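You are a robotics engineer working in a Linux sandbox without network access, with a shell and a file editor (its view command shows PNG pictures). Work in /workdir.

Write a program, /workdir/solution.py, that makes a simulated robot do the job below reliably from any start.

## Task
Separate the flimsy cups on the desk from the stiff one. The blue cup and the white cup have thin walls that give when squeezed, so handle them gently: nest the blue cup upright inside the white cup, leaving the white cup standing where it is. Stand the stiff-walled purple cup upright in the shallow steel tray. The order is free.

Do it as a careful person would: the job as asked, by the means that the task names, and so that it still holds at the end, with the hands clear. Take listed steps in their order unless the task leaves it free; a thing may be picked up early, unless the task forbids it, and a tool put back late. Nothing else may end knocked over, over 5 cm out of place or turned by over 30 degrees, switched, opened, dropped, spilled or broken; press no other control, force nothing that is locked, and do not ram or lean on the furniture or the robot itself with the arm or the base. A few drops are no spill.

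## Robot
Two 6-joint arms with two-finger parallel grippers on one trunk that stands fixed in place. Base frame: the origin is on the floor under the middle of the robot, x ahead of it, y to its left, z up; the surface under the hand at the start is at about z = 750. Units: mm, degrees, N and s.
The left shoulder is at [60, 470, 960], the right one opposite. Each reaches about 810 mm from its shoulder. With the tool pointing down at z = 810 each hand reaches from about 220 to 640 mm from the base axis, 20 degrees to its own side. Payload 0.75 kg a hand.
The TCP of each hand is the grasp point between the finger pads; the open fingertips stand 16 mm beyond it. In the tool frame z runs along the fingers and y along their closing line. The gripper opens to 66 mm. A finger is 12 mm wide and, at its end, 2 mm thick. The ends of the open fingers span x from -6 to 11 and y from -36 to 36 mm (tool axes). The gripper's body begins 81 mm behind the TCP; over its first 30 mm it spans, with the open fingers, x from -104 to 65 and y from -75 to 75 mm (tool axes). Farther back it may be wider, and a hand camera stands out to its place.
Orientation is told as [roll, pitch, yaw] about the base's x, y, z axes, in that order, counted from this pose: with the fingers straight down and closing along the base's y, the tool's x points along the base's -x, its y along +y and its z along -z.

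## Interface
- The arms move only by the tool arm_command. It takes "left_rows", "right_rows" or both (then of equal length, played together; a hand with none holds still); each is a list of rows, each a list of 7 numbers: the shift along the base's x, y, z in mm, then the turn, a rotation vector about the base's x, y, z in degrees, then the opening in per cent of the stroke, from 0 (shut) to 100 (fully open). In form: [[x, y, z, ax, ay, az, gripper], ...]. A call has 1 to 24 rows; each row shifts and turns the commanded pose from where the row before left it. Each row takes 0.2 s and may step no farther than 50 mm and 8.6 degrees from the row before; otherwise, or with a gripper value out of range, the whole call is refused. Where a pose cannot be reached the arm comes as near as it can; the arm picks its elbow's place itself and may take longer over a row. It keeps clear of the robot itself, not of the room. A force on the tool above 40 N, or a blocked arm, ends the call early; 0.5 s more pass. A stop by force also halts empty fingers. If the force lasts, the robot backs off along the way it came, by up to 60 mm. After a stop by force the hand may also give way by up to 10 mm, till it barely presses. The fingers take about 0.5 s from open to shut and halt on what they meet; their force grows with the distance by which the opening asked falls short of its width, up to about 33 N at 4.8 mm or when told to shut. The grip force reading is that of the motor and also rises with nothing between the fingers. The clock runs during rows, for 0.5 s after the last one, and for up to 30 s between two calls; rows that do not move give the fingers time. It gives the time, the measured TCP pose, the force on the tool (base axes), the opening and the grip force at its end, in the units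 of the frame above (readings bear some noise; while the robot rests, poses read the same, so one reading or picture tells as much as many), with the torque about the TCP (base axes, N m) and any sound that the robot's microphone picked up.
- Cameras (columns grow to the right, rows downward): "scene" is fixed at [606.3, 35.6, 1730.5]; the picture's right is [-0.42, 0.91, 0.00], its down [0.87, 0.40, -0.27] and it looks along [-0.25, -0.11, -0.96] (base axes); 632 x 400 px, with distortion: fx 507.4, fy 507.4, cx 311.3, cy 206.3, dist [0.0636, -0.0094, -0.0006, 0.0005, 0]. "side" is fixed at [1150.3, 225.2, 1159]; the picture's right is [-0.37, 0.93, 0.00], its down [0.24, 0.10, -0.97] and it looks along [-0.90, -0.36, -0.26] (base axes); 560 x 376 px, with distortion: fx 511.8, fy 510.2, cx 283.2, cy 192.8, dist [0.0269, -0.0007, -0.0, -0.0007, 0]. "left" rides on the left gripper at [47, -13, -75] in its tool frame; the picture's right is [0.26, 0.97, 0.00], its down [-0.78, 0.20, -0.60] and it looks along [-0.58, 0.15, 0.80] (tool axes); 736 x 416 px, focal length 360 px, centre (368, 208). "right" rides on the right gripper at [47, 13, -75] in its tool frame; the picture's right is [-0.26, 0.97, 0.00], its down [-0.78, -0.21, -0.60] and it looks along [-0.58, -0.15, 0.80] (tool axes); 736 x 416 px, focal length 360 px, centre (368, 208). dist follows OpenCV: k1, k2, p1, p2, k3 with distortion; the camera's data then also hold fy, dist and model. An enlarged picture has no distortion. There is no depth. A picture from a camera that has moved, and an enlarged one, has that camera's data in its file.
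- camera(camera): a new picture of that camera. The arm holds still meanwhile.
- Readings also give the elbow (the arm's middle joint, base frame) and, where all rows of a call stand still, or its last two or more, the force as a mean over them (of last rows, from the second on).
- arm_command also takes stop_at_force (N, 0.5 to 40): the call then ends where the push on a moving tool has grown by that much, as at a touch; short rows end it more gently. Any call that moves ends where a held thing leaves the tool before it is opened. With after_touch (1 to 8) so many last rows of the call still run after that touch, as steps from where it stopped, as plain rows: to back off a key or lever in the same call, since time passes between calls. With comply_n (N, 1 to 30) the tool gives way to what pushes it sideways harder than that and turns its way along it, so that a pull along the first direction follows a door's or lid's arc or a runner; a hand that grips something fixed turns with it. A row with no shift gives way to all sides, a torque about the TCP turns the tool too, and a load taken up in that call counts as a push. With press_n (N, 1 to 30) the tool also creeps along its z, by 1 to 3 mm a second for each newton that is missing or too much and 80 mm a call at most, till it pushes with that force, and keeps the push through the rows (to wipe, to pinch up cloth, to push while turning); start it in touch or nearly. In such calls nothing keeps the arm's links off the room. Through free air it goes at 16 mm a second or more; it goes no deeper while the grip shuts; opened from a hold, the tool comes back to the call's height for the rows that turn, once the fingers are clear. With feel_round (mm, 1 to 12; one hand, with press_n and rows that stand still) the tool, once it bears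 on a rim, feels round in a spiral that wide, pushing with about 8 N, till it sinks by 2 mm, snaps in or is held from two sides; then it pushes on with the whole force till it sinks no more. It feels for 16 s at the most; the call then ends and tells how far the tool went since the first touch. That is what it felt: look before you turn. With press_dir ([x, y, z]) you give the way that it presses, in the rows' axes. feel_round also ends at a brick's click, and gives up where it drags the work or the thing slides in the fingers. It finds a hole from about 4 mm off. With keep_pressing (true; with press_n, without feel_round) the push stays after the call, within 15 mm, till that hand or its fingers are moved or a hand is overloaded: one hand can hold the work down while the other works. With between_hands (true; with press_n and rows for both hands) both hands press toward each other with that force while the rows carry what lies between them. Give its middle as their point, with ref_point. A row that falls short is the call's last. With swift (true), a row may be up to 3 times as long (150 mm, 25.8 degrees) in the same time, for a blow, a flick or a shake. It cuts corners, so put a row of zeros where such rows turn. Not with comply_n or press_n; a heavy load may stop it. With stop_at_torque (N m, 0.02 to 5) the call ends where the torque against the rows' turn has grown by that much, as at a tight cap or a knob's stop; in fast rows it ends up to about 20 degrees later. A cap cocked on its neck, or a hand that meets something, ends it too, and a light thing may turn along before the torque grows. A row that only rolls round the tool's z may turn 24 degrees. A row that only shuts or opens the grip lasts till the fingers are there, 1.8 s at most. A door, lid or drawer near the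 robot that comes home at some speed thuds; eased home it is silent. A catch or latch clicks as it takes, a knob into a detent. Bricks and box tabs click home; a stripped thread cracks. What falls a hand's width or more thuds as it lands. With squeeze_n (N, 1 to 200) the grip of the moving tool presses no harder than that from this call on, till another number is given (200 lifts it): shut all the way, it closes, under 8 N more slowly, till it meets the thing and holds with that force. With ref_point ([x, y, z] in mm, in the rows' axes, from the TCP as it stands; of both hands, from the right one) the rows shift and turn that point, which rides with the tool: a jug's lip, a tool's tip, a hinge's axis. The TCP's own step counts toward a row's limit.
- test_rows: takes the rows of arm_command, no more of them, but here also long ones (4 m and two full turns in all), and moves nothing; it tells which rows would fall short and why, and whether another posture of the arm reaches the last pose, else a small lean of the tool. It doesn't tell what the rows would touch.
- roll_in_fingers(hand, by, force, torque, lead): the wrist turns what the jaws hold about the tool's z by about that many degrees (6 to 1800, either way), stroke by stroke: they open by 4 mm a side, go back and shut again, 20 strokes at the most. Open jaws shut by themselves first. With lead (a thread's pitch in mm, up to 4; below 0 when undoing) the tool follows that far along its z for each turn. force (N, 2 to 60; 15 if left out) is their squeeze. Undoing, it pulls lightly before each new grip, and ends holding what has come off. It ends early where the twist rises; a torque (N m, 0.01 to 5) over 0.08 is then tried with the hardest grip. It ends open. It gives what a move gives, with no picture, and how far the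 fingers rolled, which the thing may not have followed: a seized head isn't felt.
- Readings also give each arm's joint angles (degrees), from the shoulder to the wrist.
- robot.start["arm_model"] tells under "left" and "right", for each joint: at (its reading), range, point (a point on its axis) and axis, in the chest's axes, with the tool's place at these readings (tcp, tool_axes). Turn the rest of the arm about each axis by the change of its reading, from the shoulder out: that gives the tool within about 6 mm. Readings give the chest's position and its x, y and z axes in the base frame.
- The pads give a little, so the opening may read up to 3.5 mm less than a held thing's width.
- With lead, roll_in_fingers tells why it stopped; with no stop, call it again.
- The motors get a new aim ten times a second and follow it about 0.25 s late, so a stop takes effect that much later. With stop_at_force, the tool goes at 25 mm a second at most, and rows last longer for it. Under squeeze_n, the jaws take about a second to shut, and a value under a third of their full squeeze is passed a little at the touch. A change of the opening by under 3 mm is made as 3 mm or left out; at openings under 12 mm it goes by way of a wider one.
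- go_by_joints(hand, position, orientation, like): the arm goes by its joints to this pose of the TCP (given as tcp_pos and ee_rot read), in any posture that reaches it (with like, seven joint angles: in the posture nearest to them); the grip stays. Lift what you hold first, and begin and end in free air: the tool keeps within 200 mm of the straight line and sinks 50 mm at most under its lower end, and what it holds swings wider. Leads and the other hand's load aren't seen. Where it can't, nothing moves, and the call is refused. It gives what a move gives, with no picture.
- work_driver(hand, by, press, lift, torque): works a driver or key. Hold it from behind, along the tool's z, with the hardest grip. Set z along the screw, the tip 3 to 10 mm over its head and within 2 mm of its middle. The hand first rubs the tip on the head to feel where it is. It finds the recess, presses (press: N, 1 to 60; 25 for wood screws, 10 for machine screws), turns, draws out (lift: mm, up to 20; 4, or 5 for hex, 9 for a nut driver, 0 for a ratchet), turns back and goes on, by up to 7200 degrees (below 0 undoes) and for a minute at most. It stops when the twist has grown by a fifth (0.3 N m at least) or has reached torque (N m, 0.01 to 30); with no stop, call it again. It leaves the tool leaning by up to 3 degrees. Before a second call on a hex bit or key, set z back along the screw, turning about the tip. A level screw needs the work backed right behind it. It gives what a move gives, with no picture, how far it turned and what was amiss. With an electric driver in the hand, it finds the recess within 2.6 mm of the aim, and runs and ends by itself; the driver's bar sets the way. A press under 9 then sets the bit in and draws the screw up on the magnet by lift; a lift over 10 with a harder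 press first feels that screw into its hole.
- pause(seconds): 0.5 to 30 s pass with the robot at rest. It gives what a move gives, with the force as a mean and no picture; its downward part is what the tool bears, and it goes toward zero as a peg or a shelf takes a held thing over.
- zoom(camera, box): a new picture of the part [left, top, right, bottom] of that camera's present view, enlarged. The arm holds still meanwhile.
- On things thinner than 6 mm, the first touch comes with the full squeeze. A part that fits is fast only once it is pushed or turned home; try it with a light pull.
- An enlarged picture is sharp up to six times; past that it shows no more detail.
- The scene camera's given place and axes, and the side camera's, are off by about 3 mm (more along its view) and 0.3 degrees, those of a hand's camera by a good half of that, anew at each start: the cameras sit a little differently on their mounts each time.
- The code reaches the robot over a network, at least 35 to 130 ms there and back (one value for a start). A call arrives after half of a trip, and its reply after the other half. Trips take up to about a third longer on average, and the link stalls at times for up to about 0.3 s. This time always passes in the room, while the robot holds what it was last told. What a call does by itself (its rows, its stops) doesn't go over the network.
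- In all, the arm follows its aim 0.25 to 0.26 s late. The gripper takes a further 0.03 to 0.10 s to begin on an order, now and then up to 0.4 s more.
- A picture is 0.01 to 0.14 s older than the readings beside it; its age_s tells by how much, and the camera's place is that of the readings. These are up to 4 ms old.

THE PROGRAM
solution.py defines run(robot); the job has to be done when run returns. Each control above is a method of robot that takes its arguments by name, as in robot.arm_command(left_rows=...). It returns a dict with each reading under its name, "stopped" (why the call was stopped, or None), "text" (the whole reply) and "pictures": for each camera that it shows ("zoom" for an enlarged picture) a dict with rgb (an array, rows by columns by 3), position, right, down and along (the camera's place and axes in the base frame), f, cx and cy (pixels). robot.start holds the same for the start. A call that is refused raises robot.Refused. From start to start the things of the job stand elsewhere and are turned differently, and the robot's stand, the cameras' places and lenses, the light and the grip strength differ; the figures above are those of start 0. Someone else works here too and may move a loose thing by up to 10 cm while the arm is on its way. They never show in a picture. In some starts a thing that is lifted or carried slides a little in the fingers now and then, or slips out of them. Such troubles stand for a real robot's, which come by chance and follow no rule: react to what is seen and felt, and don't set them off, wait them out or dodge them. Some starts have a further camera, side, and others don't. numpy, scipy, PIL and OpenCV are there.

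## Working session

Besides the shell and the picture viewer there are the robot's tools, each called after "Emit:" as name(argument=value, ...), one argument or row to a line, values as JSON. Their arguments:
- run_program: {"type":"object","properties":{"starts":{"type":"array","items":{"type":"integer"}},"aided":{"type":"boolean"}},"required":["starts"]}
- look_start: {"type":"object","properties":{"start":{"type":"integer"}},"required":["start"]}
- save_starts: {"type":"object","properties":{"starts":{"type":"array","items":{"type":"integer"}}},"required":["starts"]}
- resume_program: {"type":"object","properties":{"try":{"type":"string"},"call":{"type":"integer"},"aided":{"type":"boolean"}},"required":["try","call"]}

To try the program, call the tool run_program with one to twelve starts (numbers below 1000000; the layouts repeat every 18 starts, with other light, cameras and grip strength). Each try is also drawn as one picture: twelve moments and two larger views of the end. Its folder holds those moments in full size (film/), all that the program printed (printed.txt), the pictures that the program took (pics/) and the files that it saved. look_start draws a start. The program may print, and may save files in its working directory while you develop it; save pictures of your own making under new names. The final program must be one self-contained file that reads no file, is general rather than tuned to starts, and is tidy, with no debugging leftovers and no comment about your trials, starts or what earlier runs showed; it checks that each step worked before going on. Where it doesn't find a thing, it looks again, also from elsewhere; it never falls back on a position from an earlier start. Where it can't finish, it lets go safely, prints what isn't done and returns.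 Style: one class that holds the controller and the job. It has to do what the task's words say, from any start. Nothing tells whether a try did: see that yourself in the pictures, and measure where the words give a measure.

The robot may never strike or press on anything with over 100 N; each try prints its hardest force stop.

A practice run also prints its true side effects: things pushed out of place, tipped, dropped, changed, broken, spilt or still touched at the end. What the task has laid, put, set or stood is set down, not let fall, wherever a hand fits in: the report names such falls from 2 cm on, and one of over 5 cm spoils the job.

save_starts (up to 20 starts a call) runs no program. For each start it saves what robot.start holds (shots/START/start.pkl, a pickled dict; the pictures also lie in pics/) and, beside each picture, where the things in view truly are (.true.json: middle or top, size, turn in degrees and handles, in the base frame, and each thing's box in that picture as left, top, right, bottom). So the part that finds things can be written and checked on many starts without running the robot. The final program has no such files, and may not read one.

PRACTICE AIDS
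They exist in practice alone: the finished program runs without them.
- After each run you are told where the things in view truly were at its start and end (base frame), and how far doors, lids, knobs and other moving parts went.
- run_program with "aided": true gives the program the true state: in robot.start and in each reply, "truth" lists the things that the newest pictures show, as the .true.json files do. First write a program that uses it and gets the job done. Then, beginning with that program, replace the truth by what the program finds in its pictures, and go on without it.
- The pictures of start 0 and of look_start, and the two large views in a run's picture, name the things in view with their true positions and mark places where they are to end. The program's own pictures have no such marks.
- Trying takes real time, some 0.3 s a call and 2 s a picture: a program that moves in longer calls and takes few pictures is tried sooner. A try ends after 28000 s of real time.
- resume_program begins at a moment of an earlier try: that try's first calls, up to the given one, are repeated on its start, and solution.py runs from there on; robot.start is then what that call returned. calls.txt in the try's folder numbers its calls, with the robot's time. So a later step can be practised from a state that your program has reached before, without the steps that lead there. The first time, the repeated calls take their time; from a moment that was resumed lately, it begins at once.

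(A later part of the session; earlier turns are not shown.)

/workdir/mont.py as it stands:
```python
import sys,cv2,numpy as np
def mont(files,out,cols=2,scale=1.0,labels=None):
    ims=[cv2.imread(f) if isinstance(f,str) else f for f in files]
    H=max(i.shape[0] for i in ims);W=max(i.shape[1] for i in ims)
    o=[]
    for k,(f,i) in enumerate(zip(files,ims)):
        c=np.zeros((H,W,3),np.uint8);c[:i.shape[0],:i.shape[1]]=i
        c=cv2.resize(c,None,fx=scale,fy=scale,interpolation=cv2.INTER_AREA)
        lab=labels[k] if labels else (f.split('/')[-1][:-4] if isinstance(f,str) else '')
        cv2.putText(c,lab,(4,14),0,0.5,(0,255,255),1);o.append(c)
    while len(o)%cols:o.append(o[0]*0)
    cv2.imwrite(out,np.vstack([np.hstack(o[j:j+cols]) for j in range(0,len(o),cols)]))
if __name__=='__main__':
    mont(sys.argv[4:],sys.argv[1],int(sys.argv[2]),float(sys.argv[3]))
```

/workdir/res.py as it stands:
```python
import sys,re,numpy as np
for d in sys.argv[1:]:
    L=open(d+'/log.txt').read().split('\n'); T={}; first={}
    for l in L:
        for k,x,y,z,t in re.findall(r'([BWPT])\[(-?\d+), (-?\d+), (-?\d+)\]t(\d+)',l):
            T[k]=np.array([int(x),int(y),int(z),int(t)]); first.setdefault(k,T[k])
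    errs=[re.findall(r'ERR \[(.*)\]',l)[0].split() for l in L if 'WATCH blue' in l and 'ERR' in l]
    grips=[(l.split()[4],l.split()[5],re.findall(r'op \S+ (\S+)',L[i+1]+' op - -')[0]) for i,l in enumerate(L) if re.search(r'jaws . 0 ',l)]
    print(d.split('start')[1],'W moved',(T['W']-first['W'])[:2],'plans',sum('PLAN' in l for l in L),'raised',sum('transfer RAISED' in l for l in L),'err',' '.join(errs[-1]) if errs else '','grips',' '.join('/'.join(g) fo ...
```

Emit:
run_program(
  starts=[55555,300,301,302,303,304,305,306,307,308,309,310],
  aided=true,
)

```text
start 55555: the program ran to its end; ended at 113 s after 101 calls; force stops 0; side effects: none; picture: runs/023_start55555/film.png
truly, at the start (base frame, mm): rinse cup middle [445.0, -240.0, 793.0], turned -2.0 degrees; rinse cup middle [626.0, -52.0, 793.0], turned -147.0 degrees; mixer cup middle [561.0, 153.0, 788.0], turned -143.0 degrees; instrument tray top [361.0, 49.0, 753.0], turned 165.0 degrees; instrument tray middle [361.0, 49.0, 759.0], turned 165.0 degrees
truly, at the end (base frame, mm): rinse cup middle [633.0, -46.0, 826.0], turned -64.0 degrees; rinse cup middle [633.0, -46.0, 793.0], turned -145.0 degrees; mixer cup middle [360.0, 48.0, 792.0], turned -176.0 degrees; instrument tray top [361.0, 49.0, 753.0], turned 165.0 degrees; sweet jar middle [589.0, 624.0, 936.0], turned -88.0 degrees
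truly, parts that move: desk phone zero key slides from 0 (shut) to 2 (open) mm: -0 at the start, -0 to -0 on the way, -0 at the end; desk phone nine key slides from 0 (shut) to 2 (open) mm: -0 at the start, -0 to -0 on the way, -0 at the end; cove light switch turns from -9 (shut) to 9 (open) degrees: 9 at the start, 9 to 9 on the way, 9 at the end

start 300: the program ran to its end; ended at 185 s after 159 calls; force stops 0; side effects: none; picture: runs/023_start300/film.png
truly, at the start (base frame, mm): rinse cup middle [628.0, -115.0, 793.0], turned 119.0 degrees; rinse cup middle [671.0, 122.0, 793.0], turned -122.0 degrees; mixer cup middle [621.0, 321.0, 788.0], turned -64.0 degrees; instrument tray top [433.0, 270.0, 753.0], turned -105.0 degrees; safety glasses middle [491.0, -703.0, 770.0], turned 107.0 degrees; instrument tray middle [433.0, 270.0, 759.0], turned -105.0 degrees; treatment plan sheet middle [597.0, -443.0, 750.0], its own corners [[461.0, -564.0, 750.0], [666.0, -611.0, 751.0], [732.0, -321.0, 751.0], [527.0, -275.0, 750.0]], 100% lying open
truly, at the end (base frame, mm): rinse cup middle [670.0, 121.0, 826.0], turned -159.0 degrees; rinse cup middle [670.0, 121.0, 793.0], turned -122.0 degrees; mixer cup middle [433.0, 268.0, 792.0], turned -82.0 degrees; instrument tray top [433.0, 270.0, 753.0], turned -105.0 degrees; instrument tray middle [433.0, 270.0, 759.0], turned -105.0 degrees
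truly, parts that move: desk phone zero key slides from 0 (shut) to 2 (open) mm: -0 at the start, -0 to -0 on the way, -0 at the end; desk phone nine key slides from 0 (shut) to 2 (open) mm: -0 at the start, -0 to -0 on the way, -0 at the end; cove light switch turns from -9 (shut) to 9 (open) degrees: 9 at the start, 9 to 9 on the way, 9 at the end; wall spot switch turns from -9 (shut) to 9 (open) degrees: 9 at the start, 9 to 9 on the way, 9 at the end

start 301: the program ran to its end; ended at 127 s after 107 calls; force stops 0; side effects: none; picture: runs/023_start301/film.png
truly, at the start (base frame, mm): rinse cup middle [500.0, -169.0, 793.0], turned -109.0 degrees; rinse cup middle [616.0, -199.0, 793.0], turned 80.0 degrees; mixer cup middle [645.0, 230.0, 788.0], turned -127.0 degrees; instrument tray top [452.0, 71.0, 753.0], turned 109.0 degrees; instrument tray middle [452.0, 71.0, 759.0], turned 109.0 degrees
truly, at the end (base frame, mm): rinse cup middle [615.0, -202.0, 825.0], turned -174.0 degrees; rinse cup middle [615.0, -203.0, 793.0], turned 78.0 degrees; mixer cup middle [451.0, 71.0, 792.0], turned -149.0 degrees; instrument tray top [452.0, 71.0, 753.0], turned 109.0 degrees
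truly, parts that move: desk phone zero key slides from 0 (shut) to 2 (open) mm: -0 at the start, -0 to -0 on the way, -0 at the end; desk phone nine key slides from 0 (shut) to 2 (open) mm: -0 at the start, -0 to -0 on the way, -0 at the end; cove light switch turns from -9 (shut) to 9 (open) degrees: 9 at the start, 9 to 9 on the way, 9 at the end; wall spot switch turns from -9 (shut) to 9 (open) degrees: 9 at the start, 9 to 9 on the way, 9 at the end

start 302: the program ran to its end; ended at 119 s after 111 calls; force stops 0; side effects: none; picture: runs/023_start302/film.png
truly, at the start (base frame, mm): rinse cup middle [628.0, -171.0, 793.0], turned -115.0 degrees; rinse cup middle [521.0, -154.0, 793.0], turned -114.0 degrees; mixer cup middle [411.0, 229.0, 788.0], turned -114.0 degrees; instrument tray top [383.0, -8.0, 753.0], turned -88.0 degrees; instrument tray middle [383.0, -8.0, 759.0], turned -88.0 degrees
truly, at the end (base frame, mm): rinse cup middle [521.0, -154.0, 825.0], turned -109.0 degrees; rinse cup middle [521.0, -154.0, 793.0], turned -114.0 degrees; mixer cup middle [379.0, -9.0, 792.0], turned -139.0 degrees; instrument tray top [383.0, -8.0, 753.0], turned -88.0 degrees
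truly, parts that move: desk phone zero key slides from 0 (shut) to 2 (open) mm: -0 at the start, -0 to -0 on the way, -0 at the end; desk phone nine key slides from 0 (shut) to 2 (open) mm: -0 at the start, -0 to -0 on the way, -0 at the end; cove light switch turns from -9 (shut) to 9 (open) degrees: 9 at the start, 9 to 9 on the way, 9 at the end

start 303: the program ran to its end; ended at 119 s after 103 calls; force stops 0; side effects: none; picture: runs/023_start303/film.png
truly, at the start (base frame, mm): rinse cup middle [616.0, -133.0, 793.0], turned -177.0 degrees; rinse cup middle [608.0, -29.0, 793.0], turned -64.0 degrees; mixer cup middle [598.0, 145.0, 788.0], turned -90.0 degrees; instrument tray top [422.0, 87.0, 753.0], turned -142.0 degrees; safety glasses middle [493.0, -688.0, 770.0], turned 111.0 degrees; instrument tray middle [422.0, 87.0, 759.0], turned -142.0 degrees
truly, at the end (base frame, mm): rinse cup middle [609.0, -29.0, 825.0], turned 162.0 degrees; rinse cup middle [609.0, -29.0, 793.0], turned -62.0 degrees; mixer cup middle [422.0, 86.0, 792.0], turned -116.0 degrees; instrument tray top [422.0, 87.0, 753.0], turned -142.0 degrees
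truly, parts that move: desk phone zero key slides from 0 (shut) to 2 (open) mm: -0 at the start, -0 to -0 on the way, -0 at the end; desk phone nine key slides from 0 (shut) to 2 (open) mm: -0 at the start, -0 to -0 on the way, -0 at the end

start 304: the program ran to its end; ended at 119 s after 103 calls; force stops 0; side effects: none; picture: runs/023_start304/film.png
truly, at the start (base frame, mm): rinse cup middle [436.0, -236.0, 793.0], turned 135.0 degrees; rinse cup middle [651.0, -111.0, 793.0], turned 48.0 degrees; mixer cup middle [574.0, 147.0, 788.0], turned 25.0 degrees; instrument tray top [380.0, -66.0, 753.0], turned 88.0 degrees; instrument tray middle [380.0, -66.0, 759.0], turned 88.0 degrees
truly, at the end (base frame, mm): rinse cup middle [652.0, -112.0, 825.0], turned 55.0 degrees; rinse cup middle [652.0, -112.0, 793.0], turned 48.0 degrees; mixer cup middle [379.0, -68.0, 792.0], turned 23.0 degrees; instrument tray top [380.0, -66.0, 753.0], turned 88.0 degrees
truly, parts that move: desk phone zero key slides from 0 (shut) to 2 (open) mm: -0 at the start, -0 to -0 on the way, -0 at the end; desk phone nine key slides from 0 (shut) to 2 (open) mm: -0 at the start, -0 to -0 on the way, -0 at the end

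start 305: the program ran to its end; ended at 113 s after 100 calls; force stops 0; side effects: none; picture: runs/023_start305/film.png
truly, at the start (base frame, mm): rinse cup middle [497.0, -181.0, 793.0], turned 129.0 degrees; rinse cup middle [657.0, -216.0, 793.0], turned 82.0 degrees; mixer cup middle [629.0, 135.0, 788.0], turned -155.0 degrees; instrument tray top [386.0, 93.0, 753.0], turned -157.0 degrees; instrument tray middle [386.0, 93.0, 759.0], turned -157.0 degrees
truly, at the end (base frame, mm): rinse cup middle [657.0, -215.0, 827.0], turned 95.0 degrees; rinse cup middle [657.0, -215.0, 793.0], turned 84.0 degrees; mixer cup middle [386.0, 93.0, 792.0], turned 158.0 degrees; instrument tray top [386.0, 93.0, 753.0], turned -157.0 degrees; sweet jar middle [643.0, 567.0, 936.0], turned -93.0 degrees
truly, parts that move: desk phone zero key slides from 0 (shut) to 2 (open) mm: -0 at the start, -0 to -0 on the way, -0 at the end; desk phone nine key slides from 0 (shut) to 2 (open) mm: -0 at the start, -0 to -0 on the way, -0 at the end; wall spot switch turns from -9 (shut) to 9 (open) degrees: 9 at the start, 9 to 9 on the way, 9 at the end; shelf light switch turns from -9 (shut) to 9 (open) degrees: 9 at the start, 9 to 9 on the way, 9 at the end

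start 306: the program ran to its end; ended at 98 s after 88 calls; force stops 0; side effects: none; picture: runs/023_start306/film.png
truly, at the start (base frame, mm): rinse cup middle [615.0, -190.0, 793.0], turned -94.0 degrees; rinse cup middle [660.0, -66.0, 793.0], turned -11.0 degrees; mixer cup middle [506.0, 150.0, 788.0], turned -122.0 degrees; instrument tray top [376.0, -67.0, 753.0], turned 92.0 degrees; instrument tray middle [376.0, -67.0, 759.0], turned 92.0 degrees
truly, at the end (base frame, mm): rinse cup middle [645.0, -76.0, 826.0], turned -123.0 degrees; rinse cup middle [645.0, -75.0, 793.0], turned -12.0 degrees; mixer cup middle [379.0, -68.0, 792.0], turned -98.0 degrees; instrument tray top [376.0, -67.0, 753.0], turned 92.0 degrees; pen middle [772.0, 149.0, 755.0], turned -28.0 degrees; instrument tray middle [376.0, -67.0, 759.0], turned 92.0 degrees; treatment plan sheet middle [532.0, -451.0, 750.0], its own corners [[398.0, -573.0, 750.0], [602.0, -618.0, 751.0], [667.0, -329.0, 751.0], [462.0, -283.0, 750.0]], 100% lying open; desk phone zero key middle [698.0, 334.0, 781.0], slid to -0.0 (shut 0.0, open 2.0); desk phone nine key middle [722.0, 321.0, 786.0], slid to -0.0 (shut 0.0, open 2.0)
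truly, parts that move: desk phone zero key slides from 0 (shut) to 2 (open) mm: -0 at the start, -0 to -0 on the way, -0 at the end; desk phone nine key slides from 0 (shut) to 2 (open) mm: -0 at the start, -0 to -0 on the way, -0 at the end; cove light switch turns from -9 (shut) to 9 (open) degrees: 9 at the start, 9 to 9 on the way, 9 at the end
Starting over: the right hand fell short of its goal
Starting over: the right hand cannot reach its goal
Starting over: the right hand cannot reach its goal
Starting over: the right hand cannot reach its goal
Starting over: the right hand cannot reach its goal
Starting over: the right hand cannot reach its goal
Starting over: the right hand cannot reach its goal
Starting over: the right hand cannot reach its goal
Starting over: the right hand cannot reach its goal
Starting over: the right hand cannot reach its goal
Starting over: the right hand cannot reach its goal
Starting over: the right hand cannot reach its goal
Starting over: the right hand cannot reach its goal
Starting over: the right hand cannot reach its goal
Starting over: the right hand cannot reach its goal
Starting over: the right hand cannot reach its goal
Starting over: the right hand cannot reach its goal
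Starting over: the right hand cannot reach its goal
Starting over: the right hand cannot reach its goal
Starting over: the right hand cannot reach its goal
Starting over: the right hand cannot reach its goal
Not done: the blue cup is not seen upright in the white cup.

start 307: the program ran to its end; ended at 115 s after 102 calls; force stops 0; side effects: none; picture: runs/023_start307/film.png
truly, at the start (base frame, mm): rinse cup middle [487.0, -184.0, 793.0], turned -101.0 degrees; rinse cup middle [503.0, -33.0, 793.0], turned 30.0 degrees; mixer cup middle [549.0, 83.0, 788.0], turned -4.0 degrees; instrument tray top [358.0, 65.0, 753.0], turned 95.0 degrees; instrument tray middle [358.0, 65.0, 759.0], turned 95.0 degrees
truly, at the end (base frame, mm): rinse cup middle [504.0, -34.0, 827.0], turned -99.0 degrees; rinse cup middle [504.0, -34.0, 793.0], turned 31.0 degrees; mixer cup middle [357.0, 65.0, 792.0], turned -21.0 degrees; instrument tray top [358.0, 65.0, 753.0], turned 95.0 degrees; sweet jar middle [622.0, 588.0, 936.0], turned -91.0 degrees
truly, parts that move: desk phone zero key slides from 0 (shut) to 2 (open) mm: -0 at the start, -0 to -0 on the way, -0 at the end; desk phone nine key slides from 0 (shut) to 2 (open) mm: -0 at the start, -0 to -0 on the way, -0 at the end; cove light switch turns from -9 (shut) to 9 (open) degrees: 9 at the start, 9 to 9 on the way, 9 at the end

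start 308: the program ran to its end; ended at 121 s after 106 calls; force stops 0; side effects: none; picture: runs/023_start308/film.png
truly, at the start (base frame, mm): rinse cup middle [477.0, -280.0, 793.0], turned -115.0 degrees; rinse cup middle [566.0, -113.0, 793.0], turned 23.0 degrees; mixer cup middle [552.0, 179.0, 788.0], turned 161.0 degrees; instrument tray top [382.0, 38.0, 753.0], turned -88.0 degrees; instrument tray middle [382.0, 38.0, 759.0], turned -88.0 degrees
truly, at the end (base frame, mm): rinse cup middle [564.0, -111.0, 827.0], turned -140.0 degrees; rinse cup middle [564.0, -111.0, 793.0], turned 29.0 degrees; mixer cup middle [380.0, 38.0, 792.0], turned 133.0 degrees; instrument tray top [382.0, 38.0, 753.0], turned -88.0 degrees
truly, parts that move: desk phone zero key slides from 0 (shut) to 2 (open) mm: -0 at the start, -0 to -0 on the way, -0 at the end; desk phone nine key slides from 0 (shut) to 2 (open) mm: -0 at the start, -0 to -0 on the way, -0 at the end; cove light switch turns from -9 (shut) to 9 (open) degrees: 9 at the start, 9 to 9 on the way, 9 at the end; wall spot switch turns from -9 (shut) to 9 (open) degrees: 9 at the start, 9 to 9 on the way, 9 at the end

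start 309: the program ran to its end; ended at 116 s after 105 calls; force stops 0; side effects: none; picture: runs/023_start309/film.png
truly, at the start (base frame, mm): rinse cup middle [446.0, -144.0, 793.0], turned 85.0 degrees; rinse cup middle [580.0, -59.0, 793.0], turned 80.0 degrees; mixer cup middle [559.0, 100.0, 788.0], turned -107.0 degrees; instrument tray top [357.0, 59.0, 753.0], turned 81.0 degrees; instrument tray middle [357.0, 59.0, 759.0], turned 81.0 degrees; treatment plan sheet middle [590.0, -351.0, 750.0], its own corners [[473.0, -490.0, 750.0], [682.0, -508.0, 751.0], [706.0, -212.0, 751.0], [497.0, -194.0, 750.0]], 100% lying open
truly, at the end (base frame, mm): rinse cup middle [581.0, -58.0, 825.0], turned 53.0 degrees; rinse cup middle [581.0, -58.0, 793.0], turned 81.0 degrees; mixer cup middle [358.0, 58.0, 792.0], turned -129.0 degrees; instrument tray top [357.0, 59.0, 753.0], turned 81.0 degrees
truly, parts that move: desk phone zero key slides from 0 (shut) to 2 (open) mm: -0 at the start, -0 to -0 on the way, -0 at the end; desk phone nine key slides from 0 (shut) to 2 (open) mm: -0 at the start, -0 to -0 on the way, -0 at the end

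start 310: the program ran to its end; ended at 122 s after 164 calls; force stops 0; side effects: none; picture: runs/023_start310/film.png
truly, at the start (base frame, mm): rinse cup middle [469.0, -115.0, 793.0], turned 21.0 degrees; rinse cup middle [631.0, 109.0, 793.0], turned 11.0 degrees; mixer cup middle [526.0, 254.0, 788.0], turned 159.0 degrees; instrument tray top [427.0, 76.0, 753.0], turned -84.0 degrees; instrument tray middle [427.0, 76.0, 759.0], turned -84.0 degrees
truly, at the end (base frame, mm): rinse cup middle [629.0, 108.0, 825.0], turned 43.0 degrees; rinse cup middle [629.0, 108.0, 793.0], turned 10.0 degrees; mixer cup middle [526.0, 254.0, 788.0], turned 159.0 degrees; instrument tray top [427.0, 76.0, 753.0], turned -84.0 degrees
truly, parts that move: desk phone nine key slides from 0 (shut) to 2 (open) mm: -0 at the start, -0 to -0 on the way, -0 at the end; desk phone zero key slides from 0 (shut) to 2 (open) mm: -0 at the start, -0 to -0 on the way, -0 at the end
Starting over: the purple cup or the steel tray is out of reach
Starting over: the purple cup or the steel tray is out of reach
Starting over: the purple cup or the steel tray is out of reach
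Starting over: the purple cup or the steel tray is out of reach
Starting over: the purple cup or the steel tray is out of reach
Starting over: the purple cup or the steel tray is out of reach
Starting over: the purple cup or the steel tray is out of reach
Starting over: the purple cup or the steel tray is out of reach
Starting over: the purple cup or the steel tray is out of reach
Not done: the purple cup is not seen upright in the steel tray.
```

```bash
cd /workdir && python3 res.py runs/023*
```

```text
300 W moved [-1 -1] plans 3 raised 0 err 1. 0.5 0.9 grips 2.4/6.6/7.2 3.6/6.2/6.4
301 W moved [-1 -4] plans 2 raised 0 err 0.7 0.6 0.7 grips 2.3/7.2/7.5
302 W moved [0 0] plans 2 raised 0 err -0.2 1.4 1. grips 4.4/7.1/7.4
303 W moved [1 0] plans 2 raised 0 err -0.5 -0.1 1.2 grips 7.1/7.2/5.3
304 W moved [ 1 -1] plans 2 raised 0 err -0.1 1.4 1.3 grips 4.8/5.2/5.8
305 W moved [0 1] plans 2 raised 0 err 0.2 0.2 1. grips 5.0/3.2/7.0
306 W moved [-15  -9] plans 2 raised 1 err -2.1 -1.6 -0.2 grips 4.0/6.6/6.8
307 W moved [ 1 -1] plans 2 raised 0 err 0. -0.3 1.6 grips 3.8/6.8/7.0
308 W moved [-2  2] plans 2 raised 0 err 1. -0.9 -0.1 grips 4.1/7.3/7.8
309 W moved [1 1] plans 2 raised 0 err 0. 0.1 -0.2 grips 2.9/7.1/6.7
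310 W moved [-2 -1] plans 1 raised 9 err 0.1 0.3 -0.5 grips 
55555 W moved [7 6] plans 2 raised 0 err 0.7 0. 0.4 grips 6.0/6.9/7.1
```

```bash
cd /workdir && sed 's/  */ /g' runs/023_start310/log.txt | head -24 | cut -c1-170; echo; awk '/PLAN blue/{f=1} f' runs/023_start306/log.txt | grep -v " cal " | sed 's/  */ /g' | cut -c1-200 | head -40
```

```text
 2.9 swing c4 l [ 271.8 392.9 1093.8] err [-0.7 1.1 5.2] q [-19 -25 107 -1 98 0] op 66.0 0.0 B[469, -115, 793]t0y21 W[631, 109, 793]t0y11 P[526, 254, 788]t0y159 T[427, 76
 6.6 swing c5 r [ 271.8 -392.9 1093.8] err [0.6 0.4 9. ] q [ 19 -25 106 1 98 -1] op 66.0 0.0 
 6.6 f00 c7 white step [ 5.7 -2.4 0.4 0.1 -0.1 -0. ] hits 121 share 0.97 mid [630.7 107.6 792.9] tilt 0.1 
 6.6 find scene white True (array([630.8, 107.6, 792.6]), 0)
 6.6 f01 c9 tray step [3.5 1.2 0.5 0. 0. 1.3] hits 43 share 0.80 mid [993.1 164.5 759.5] tilt 0.0 
 6.6 find scene tray True (array([993.4, 164.5, 759. ]), 0)
 6.6 f02 c11 blue step [ 2.2 -2.9 -4.9 -0.1 0. 0. ] hits 138 share 0.95 mid [ 467.2 -117.9 787.6] tilt 0.1 
 6.6 find scene blue True (array([ 467.1, -116.5, 792.5]), 0)
 6.6 f03 c13 purple step [ 1.6 3. 1.1 0. 0. -0. ] hits 122 share 0.89 mid [526.6 253. 788.6] tilt 0.0 
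 6.6 find scene purple True (array([526.7, 253.2, 787.5]), 0)
 6.6 next_carry RAISED the purple cup or the steel tray is out of reach 
 6.6 transfer RAISED the purple cup or the steel tray is out of reach 
 11.5 swing c15 l [ 271.8 392.9 1093.8] err [ 1. 0.1 -3. ] q [-20 -24 108 0 97 0] op 66.0 0.1 
 12.5 swing c16 r [ 271.8 -392.9 1093.8] err [-2.3 -2. -0.2] q [ 20 -25 108 0 97 0] op 66.0 0.0 
 12.5 f04 c18 white step [ 5.8 -2.4 0.1 0.1 -0.1 0. ] hits 121 share 0.97 mid [630.8 107.6 792.6] tilt 0.1 
 12.5 find scene white True (array([630.8, 107.6, 792.6]), 0)
 12.5 f05 c20 tray step [3.5 1.2 0.5 0. 0. 1.3] hits 44 share 0.81 mid [993.1 164.5 759.5] tilt 0.0 
 12.5 find scene tray True (array([993.4, 164.5, 759. ]), 0)
 12.5 f06 c22 blue step [ 2.2 -2.9 -5. -0.1 0. 0. ] hits 137 share 0.95 mid [ 467.2 -117.9 787.5] tilt 0.1 
 12.5 find scene blue True (array([ 467.1, -116.5, 792.5]), 0)
 12.5 f07 c24 purple step [ 1.6 3. 1. 0. 0. -0. ] hits 119 share 0.87 mid [526.6 253. 788.5] tilt 0.0 
 12.5 find scene purple True (array([526.7, 253.2, 787.5]), 0)
 12.5 next_carry RAISED the purple cup or the steel tray is out of reach 
 12.5 transfer RAISED the purple cup or the steel tray is out of reach 

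 56.6 PLAN blue white right side 1 lean 45 cost 33 [ 608.2 -192.1 792.5] [0. 0. 1.] -> [653.3 -68.4 825.5] [0. 0. 1.]
 63.2 swing c57 l [ 464.2 105.2 1048. ] err [ -4.4 0.7 -15.7] q [-40 19 73 -6 63 12] op 66.0 0.1 
 63.2 f26 c58 blue step [ 4.3 -4.8 -5.7 0.8 0.8 1.2] hits 150 share 0.96 mid [ 615.6 -188.6 779.1] tilt 1.1 
 63.2 f27 c59 blue step [ 0.1 -0.1 1.7 0.1 0.1 -0. ] hits 148 share 0.95 mid [ 607.8 -191.6 793.1] tilt 0.1 
 63.2 f28 c60 white step [-1.9 2.1 1.4 -0.2 -0.1 0.3] hits 148 share 0.95 mid [652.9 -65.9 795. ] tilt 0.2 
 63.2 f29 c61 white step [-1.6 2.1 1.9 -0. -0. -0. ] hits 147 share 0.95 mid [651.7 -66.3 794.4] tilt 0.0 
 68.6 swing c62 r [ 556.7 -264.6 944.2] err [ -7.1 3.1 -14.5] q [ 14 20 100 50 35 -64] op 66.0 0.0 
 69.7 move c63 r [ 556.7 -264.6 894.2] err [ 1.7 -0.5 -1.4] q [ 13 24 102 60 29 -75] op 66.0 0.1 
 69.7 f30 c64 blue step [ 4.6 3.4 0.1 -0.3 -1.8 -0.4] hits 105 share 0.94 mid [ 617.5 -190.1 795.8] tilt 1.8 
 71.7 move c65 r [ 580.8 -238.6 875.9] err [-4. -1.1 -5.1] q [ 16 30 96 62 26 -75] op 66.0 0.1 
 71.7 f31 c66 blue step [ 0.5 -0.9 0.5 -0.1 -0. -0.3] hits 100 share 0.96 mid [ 609.3 -193.8 792.8] tilt 0.2 
 74.0 move c67 r [ 630.6 -214. 867.6] err [ 0.7 1.8 -2.5] q [ 17 41 78 50 29 -62] op 25.9 0.1 
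 74.0 f32 c68 blue step [ 0.9 -2.5 -0.8 -0.2 0.6 -0.5] hits 43 share 0.90 mid [ 608.8 -195.3 791.1] tilt 0.6 
 77.1 move c70 r [ 630.6 -214.1 835.6] err [ 0.2 -1. -0.9] q [ 16 44 78 55 29 -69] op 25.9 0.2 
 79.7 jaws r 0 4.0 6.6 B[614, -188, 795]t7y-94 
 82.2 move c72 r [ 629.3 -215.6 942. ] err [ 0.4 -0.2 -1.1] q [ 17 35 72 38 40 -48] op 4.0 6.8 B[613, -188, 903]t7y-94 
 85.2 move c73 r [662.3 -98.5 942. ] err [0.3 2.4 2.3] q [ 34 51 44 -14 40 27] op 3.8 5.7 B[665, -58, 907]t11y-124 
 85.2 f33 c74 white step [-2.5 2.1 2.6 -0. -0. -0. ] hits 94 share 0.68 mid [650.7 -66.3 795.1] tilt 0.0 
 85.2 f34 c75 blue step [ 3.7 5.9 7.1 7.3 -5.4 0. ] hits 101 share 0.83 mid [658.2 -59.9 908.4] tilt 10.3 
 85.2 f35 c76 blue step [ 0.7 -1.3 -5.3 -0.2 0.3 0. ] hits 106 share 0.88 mid [658.9 -61.1 903.1] tilt 9.9 
 85.2 WATCH blue [658.9 -60.7 907.9] 10.0 grip [ -0.1 -31.3 -2.4] true [ 5. 8. 114.] ERR [ 0.7 -0.3 1.4]
 93.6 move c82 r [661.3 -98.7 925.6] err [-3.6 -1.5 -5.1] q [ 35 61 23 -13 60 21] op 3.8 5.1 B[655, -69, 879]t1y-124 W[657, -68, 793]t0y-9 
 93.6 f36 c83 blue step [-0.4 -0.1 0.5 0.3 -0.5 -0. ] hits 91 share 0.93 mid [648.5 -70.5 880.7] tilt 0.7 B[655, -69, 880]t1y-124 
 93.6 f37 c84 blue step [ 0.5 -0.3 -3.3 0.3 0.2 -0. ] hits 55 share 0.83 mid [649. -70.9 877.5] tilt 0.8 B[655, -69, 881]t1y-124 
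 93.6 WATCH blue [649.1 -71. 880.3] 0.7 grip [ 0.2 -30.6 -2.4] true [-2. -1. 88.] ERR [-2.1 -1.6 -0.2]
 96.6 move RAISED the right hand fell short of its goal B[647, -75, 839]t5y-124 W[646, -75, 793]t0y-11 
 96.6 transfer RAISED the right hand fell short of its goal 
 96.6 move RAISED the right hand cannot reach its goal W[646, -76, 793]t0y-11 
 98.1 jaws r 25 16.6 0.1 B[645, -76, 826]t1y-123 W[645, -75, 793]t0y-12 
 98.1 move RAISED the right hand cannot reach its goal 
 98.1 move RAISED the right hand cannot reach its goal 
 98.1 move RAISED the right hand cannot reach its goal 
 98.1 move RAISED the right hand cannot reach its goal 
 98.1 move RAISED the right hand cannot reach its goal 
 98.1 move RAISED the right hand cannot reach its goal 
 98.1 move RAISED the right hand cannot reach its goal 
 98.1 move RAISED the right hand cannot reach its goal 
 98.1 move RAISED the right hand cannot reach its goal 
 98.1 move RAISED the right hand cannot reach its goal 
 98.1 move RAISED the right hand cannot reach its goal 
```

```bash
cd /workdir && ls runs/023_start310/pics | head -8; d=runs/023_start310; python3 mont.py /tmp/m.png 2 1.0 $d/pics/008_scene.png $d/f01_tray.jpg
```

```text
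000_left.json
000_left.png
000_right.json
000_right.png
000_scene.json
000_scene.png
000_side.json
000_side.png[ WARN:0@0.006] global loadsave.cpp:275 findDecoder imread_('runs/023_start310/pics/008_scene.png'): can't open/read file: check file path/integrity
Traceback (most recent call last):
  File "/workdir/mont.py", line 14, in <module>
    mont(sys.argv[4:],sys.argv[1],int(sys.argv[2]),float(sys.argv[3]))
    ~~~~^^^^^^^^^^^^^^^^^^^^^^^^^^^^^^^^^^^^^^^^^^^^^^^^^^^^^^^^^^^^^^
  File "/workdir/mont.py", line 4, in mont
    H=max(i.shape[0] for i in ims);W=max(i.shape[1] for i in ims)
  File "/workdir/mont.py", line 4, in <genexpr>
    H=max(i.shape[0] for i in ims);W=max(i.shape[1] for i in ims)
          ^^^^^^^
AttributeError: 'NoneType' object has no attribute 'shape'
```

View /tmp/m.png

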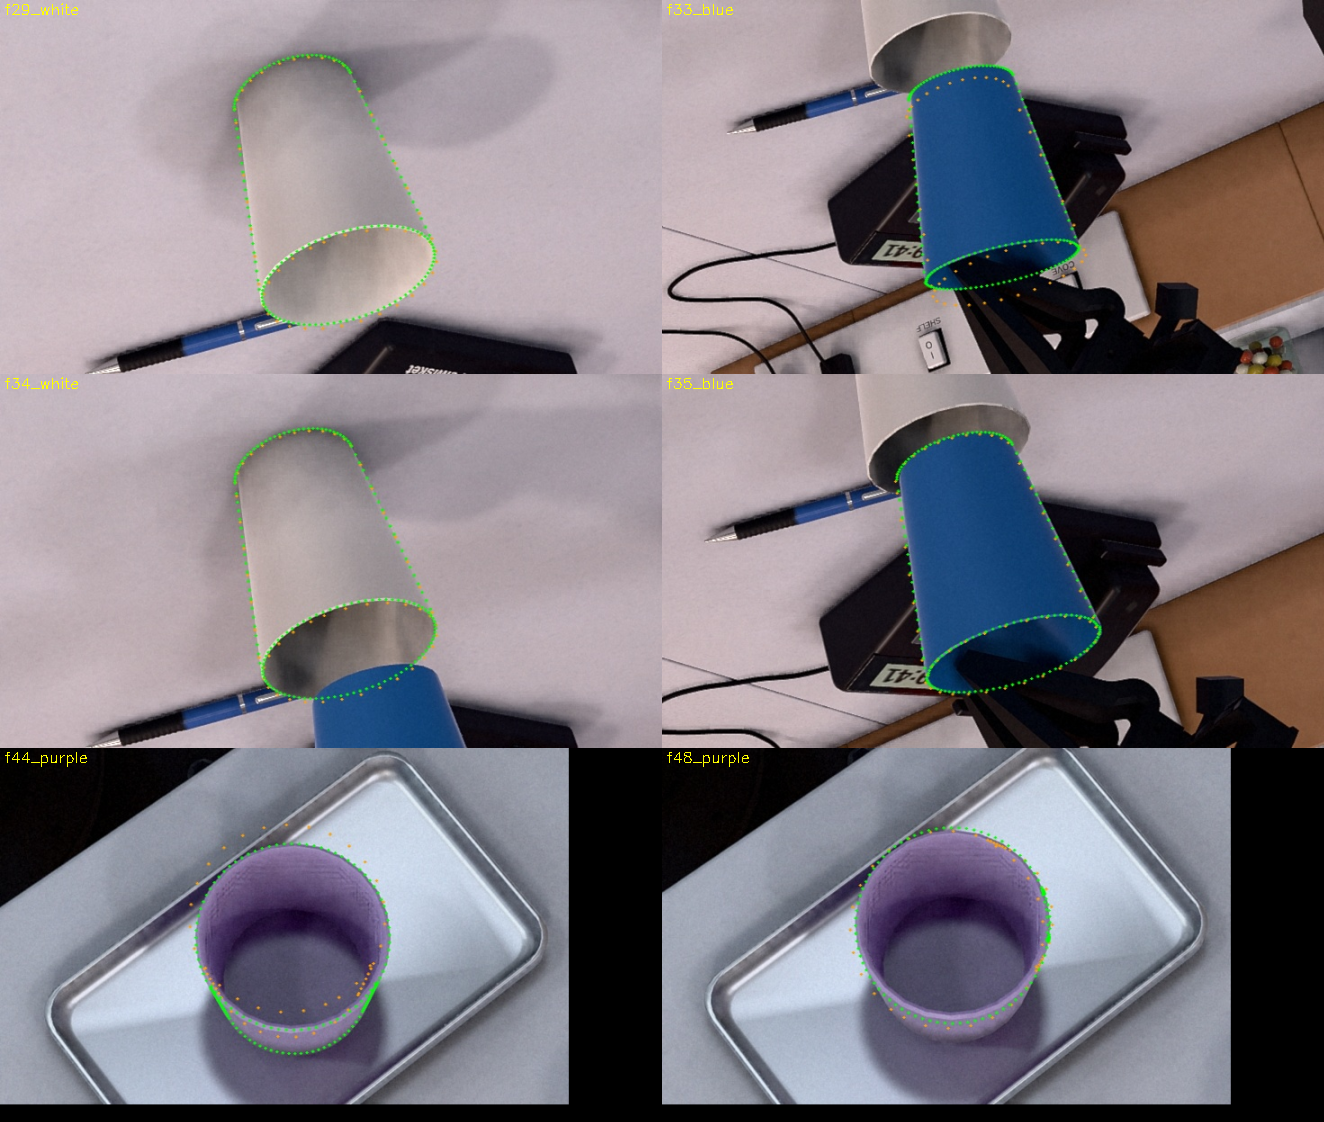

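```bash
cd /workdir && d=runs/023_start310; f=$(ls $d/pics/*_scene.png | sed -n 4p); echo $f; python3 mont.py /tmp/m.png 2 1.0 $f $d/f01_tray.jpg
```

```text
runs/023_start310/pics/009_scene.png
```

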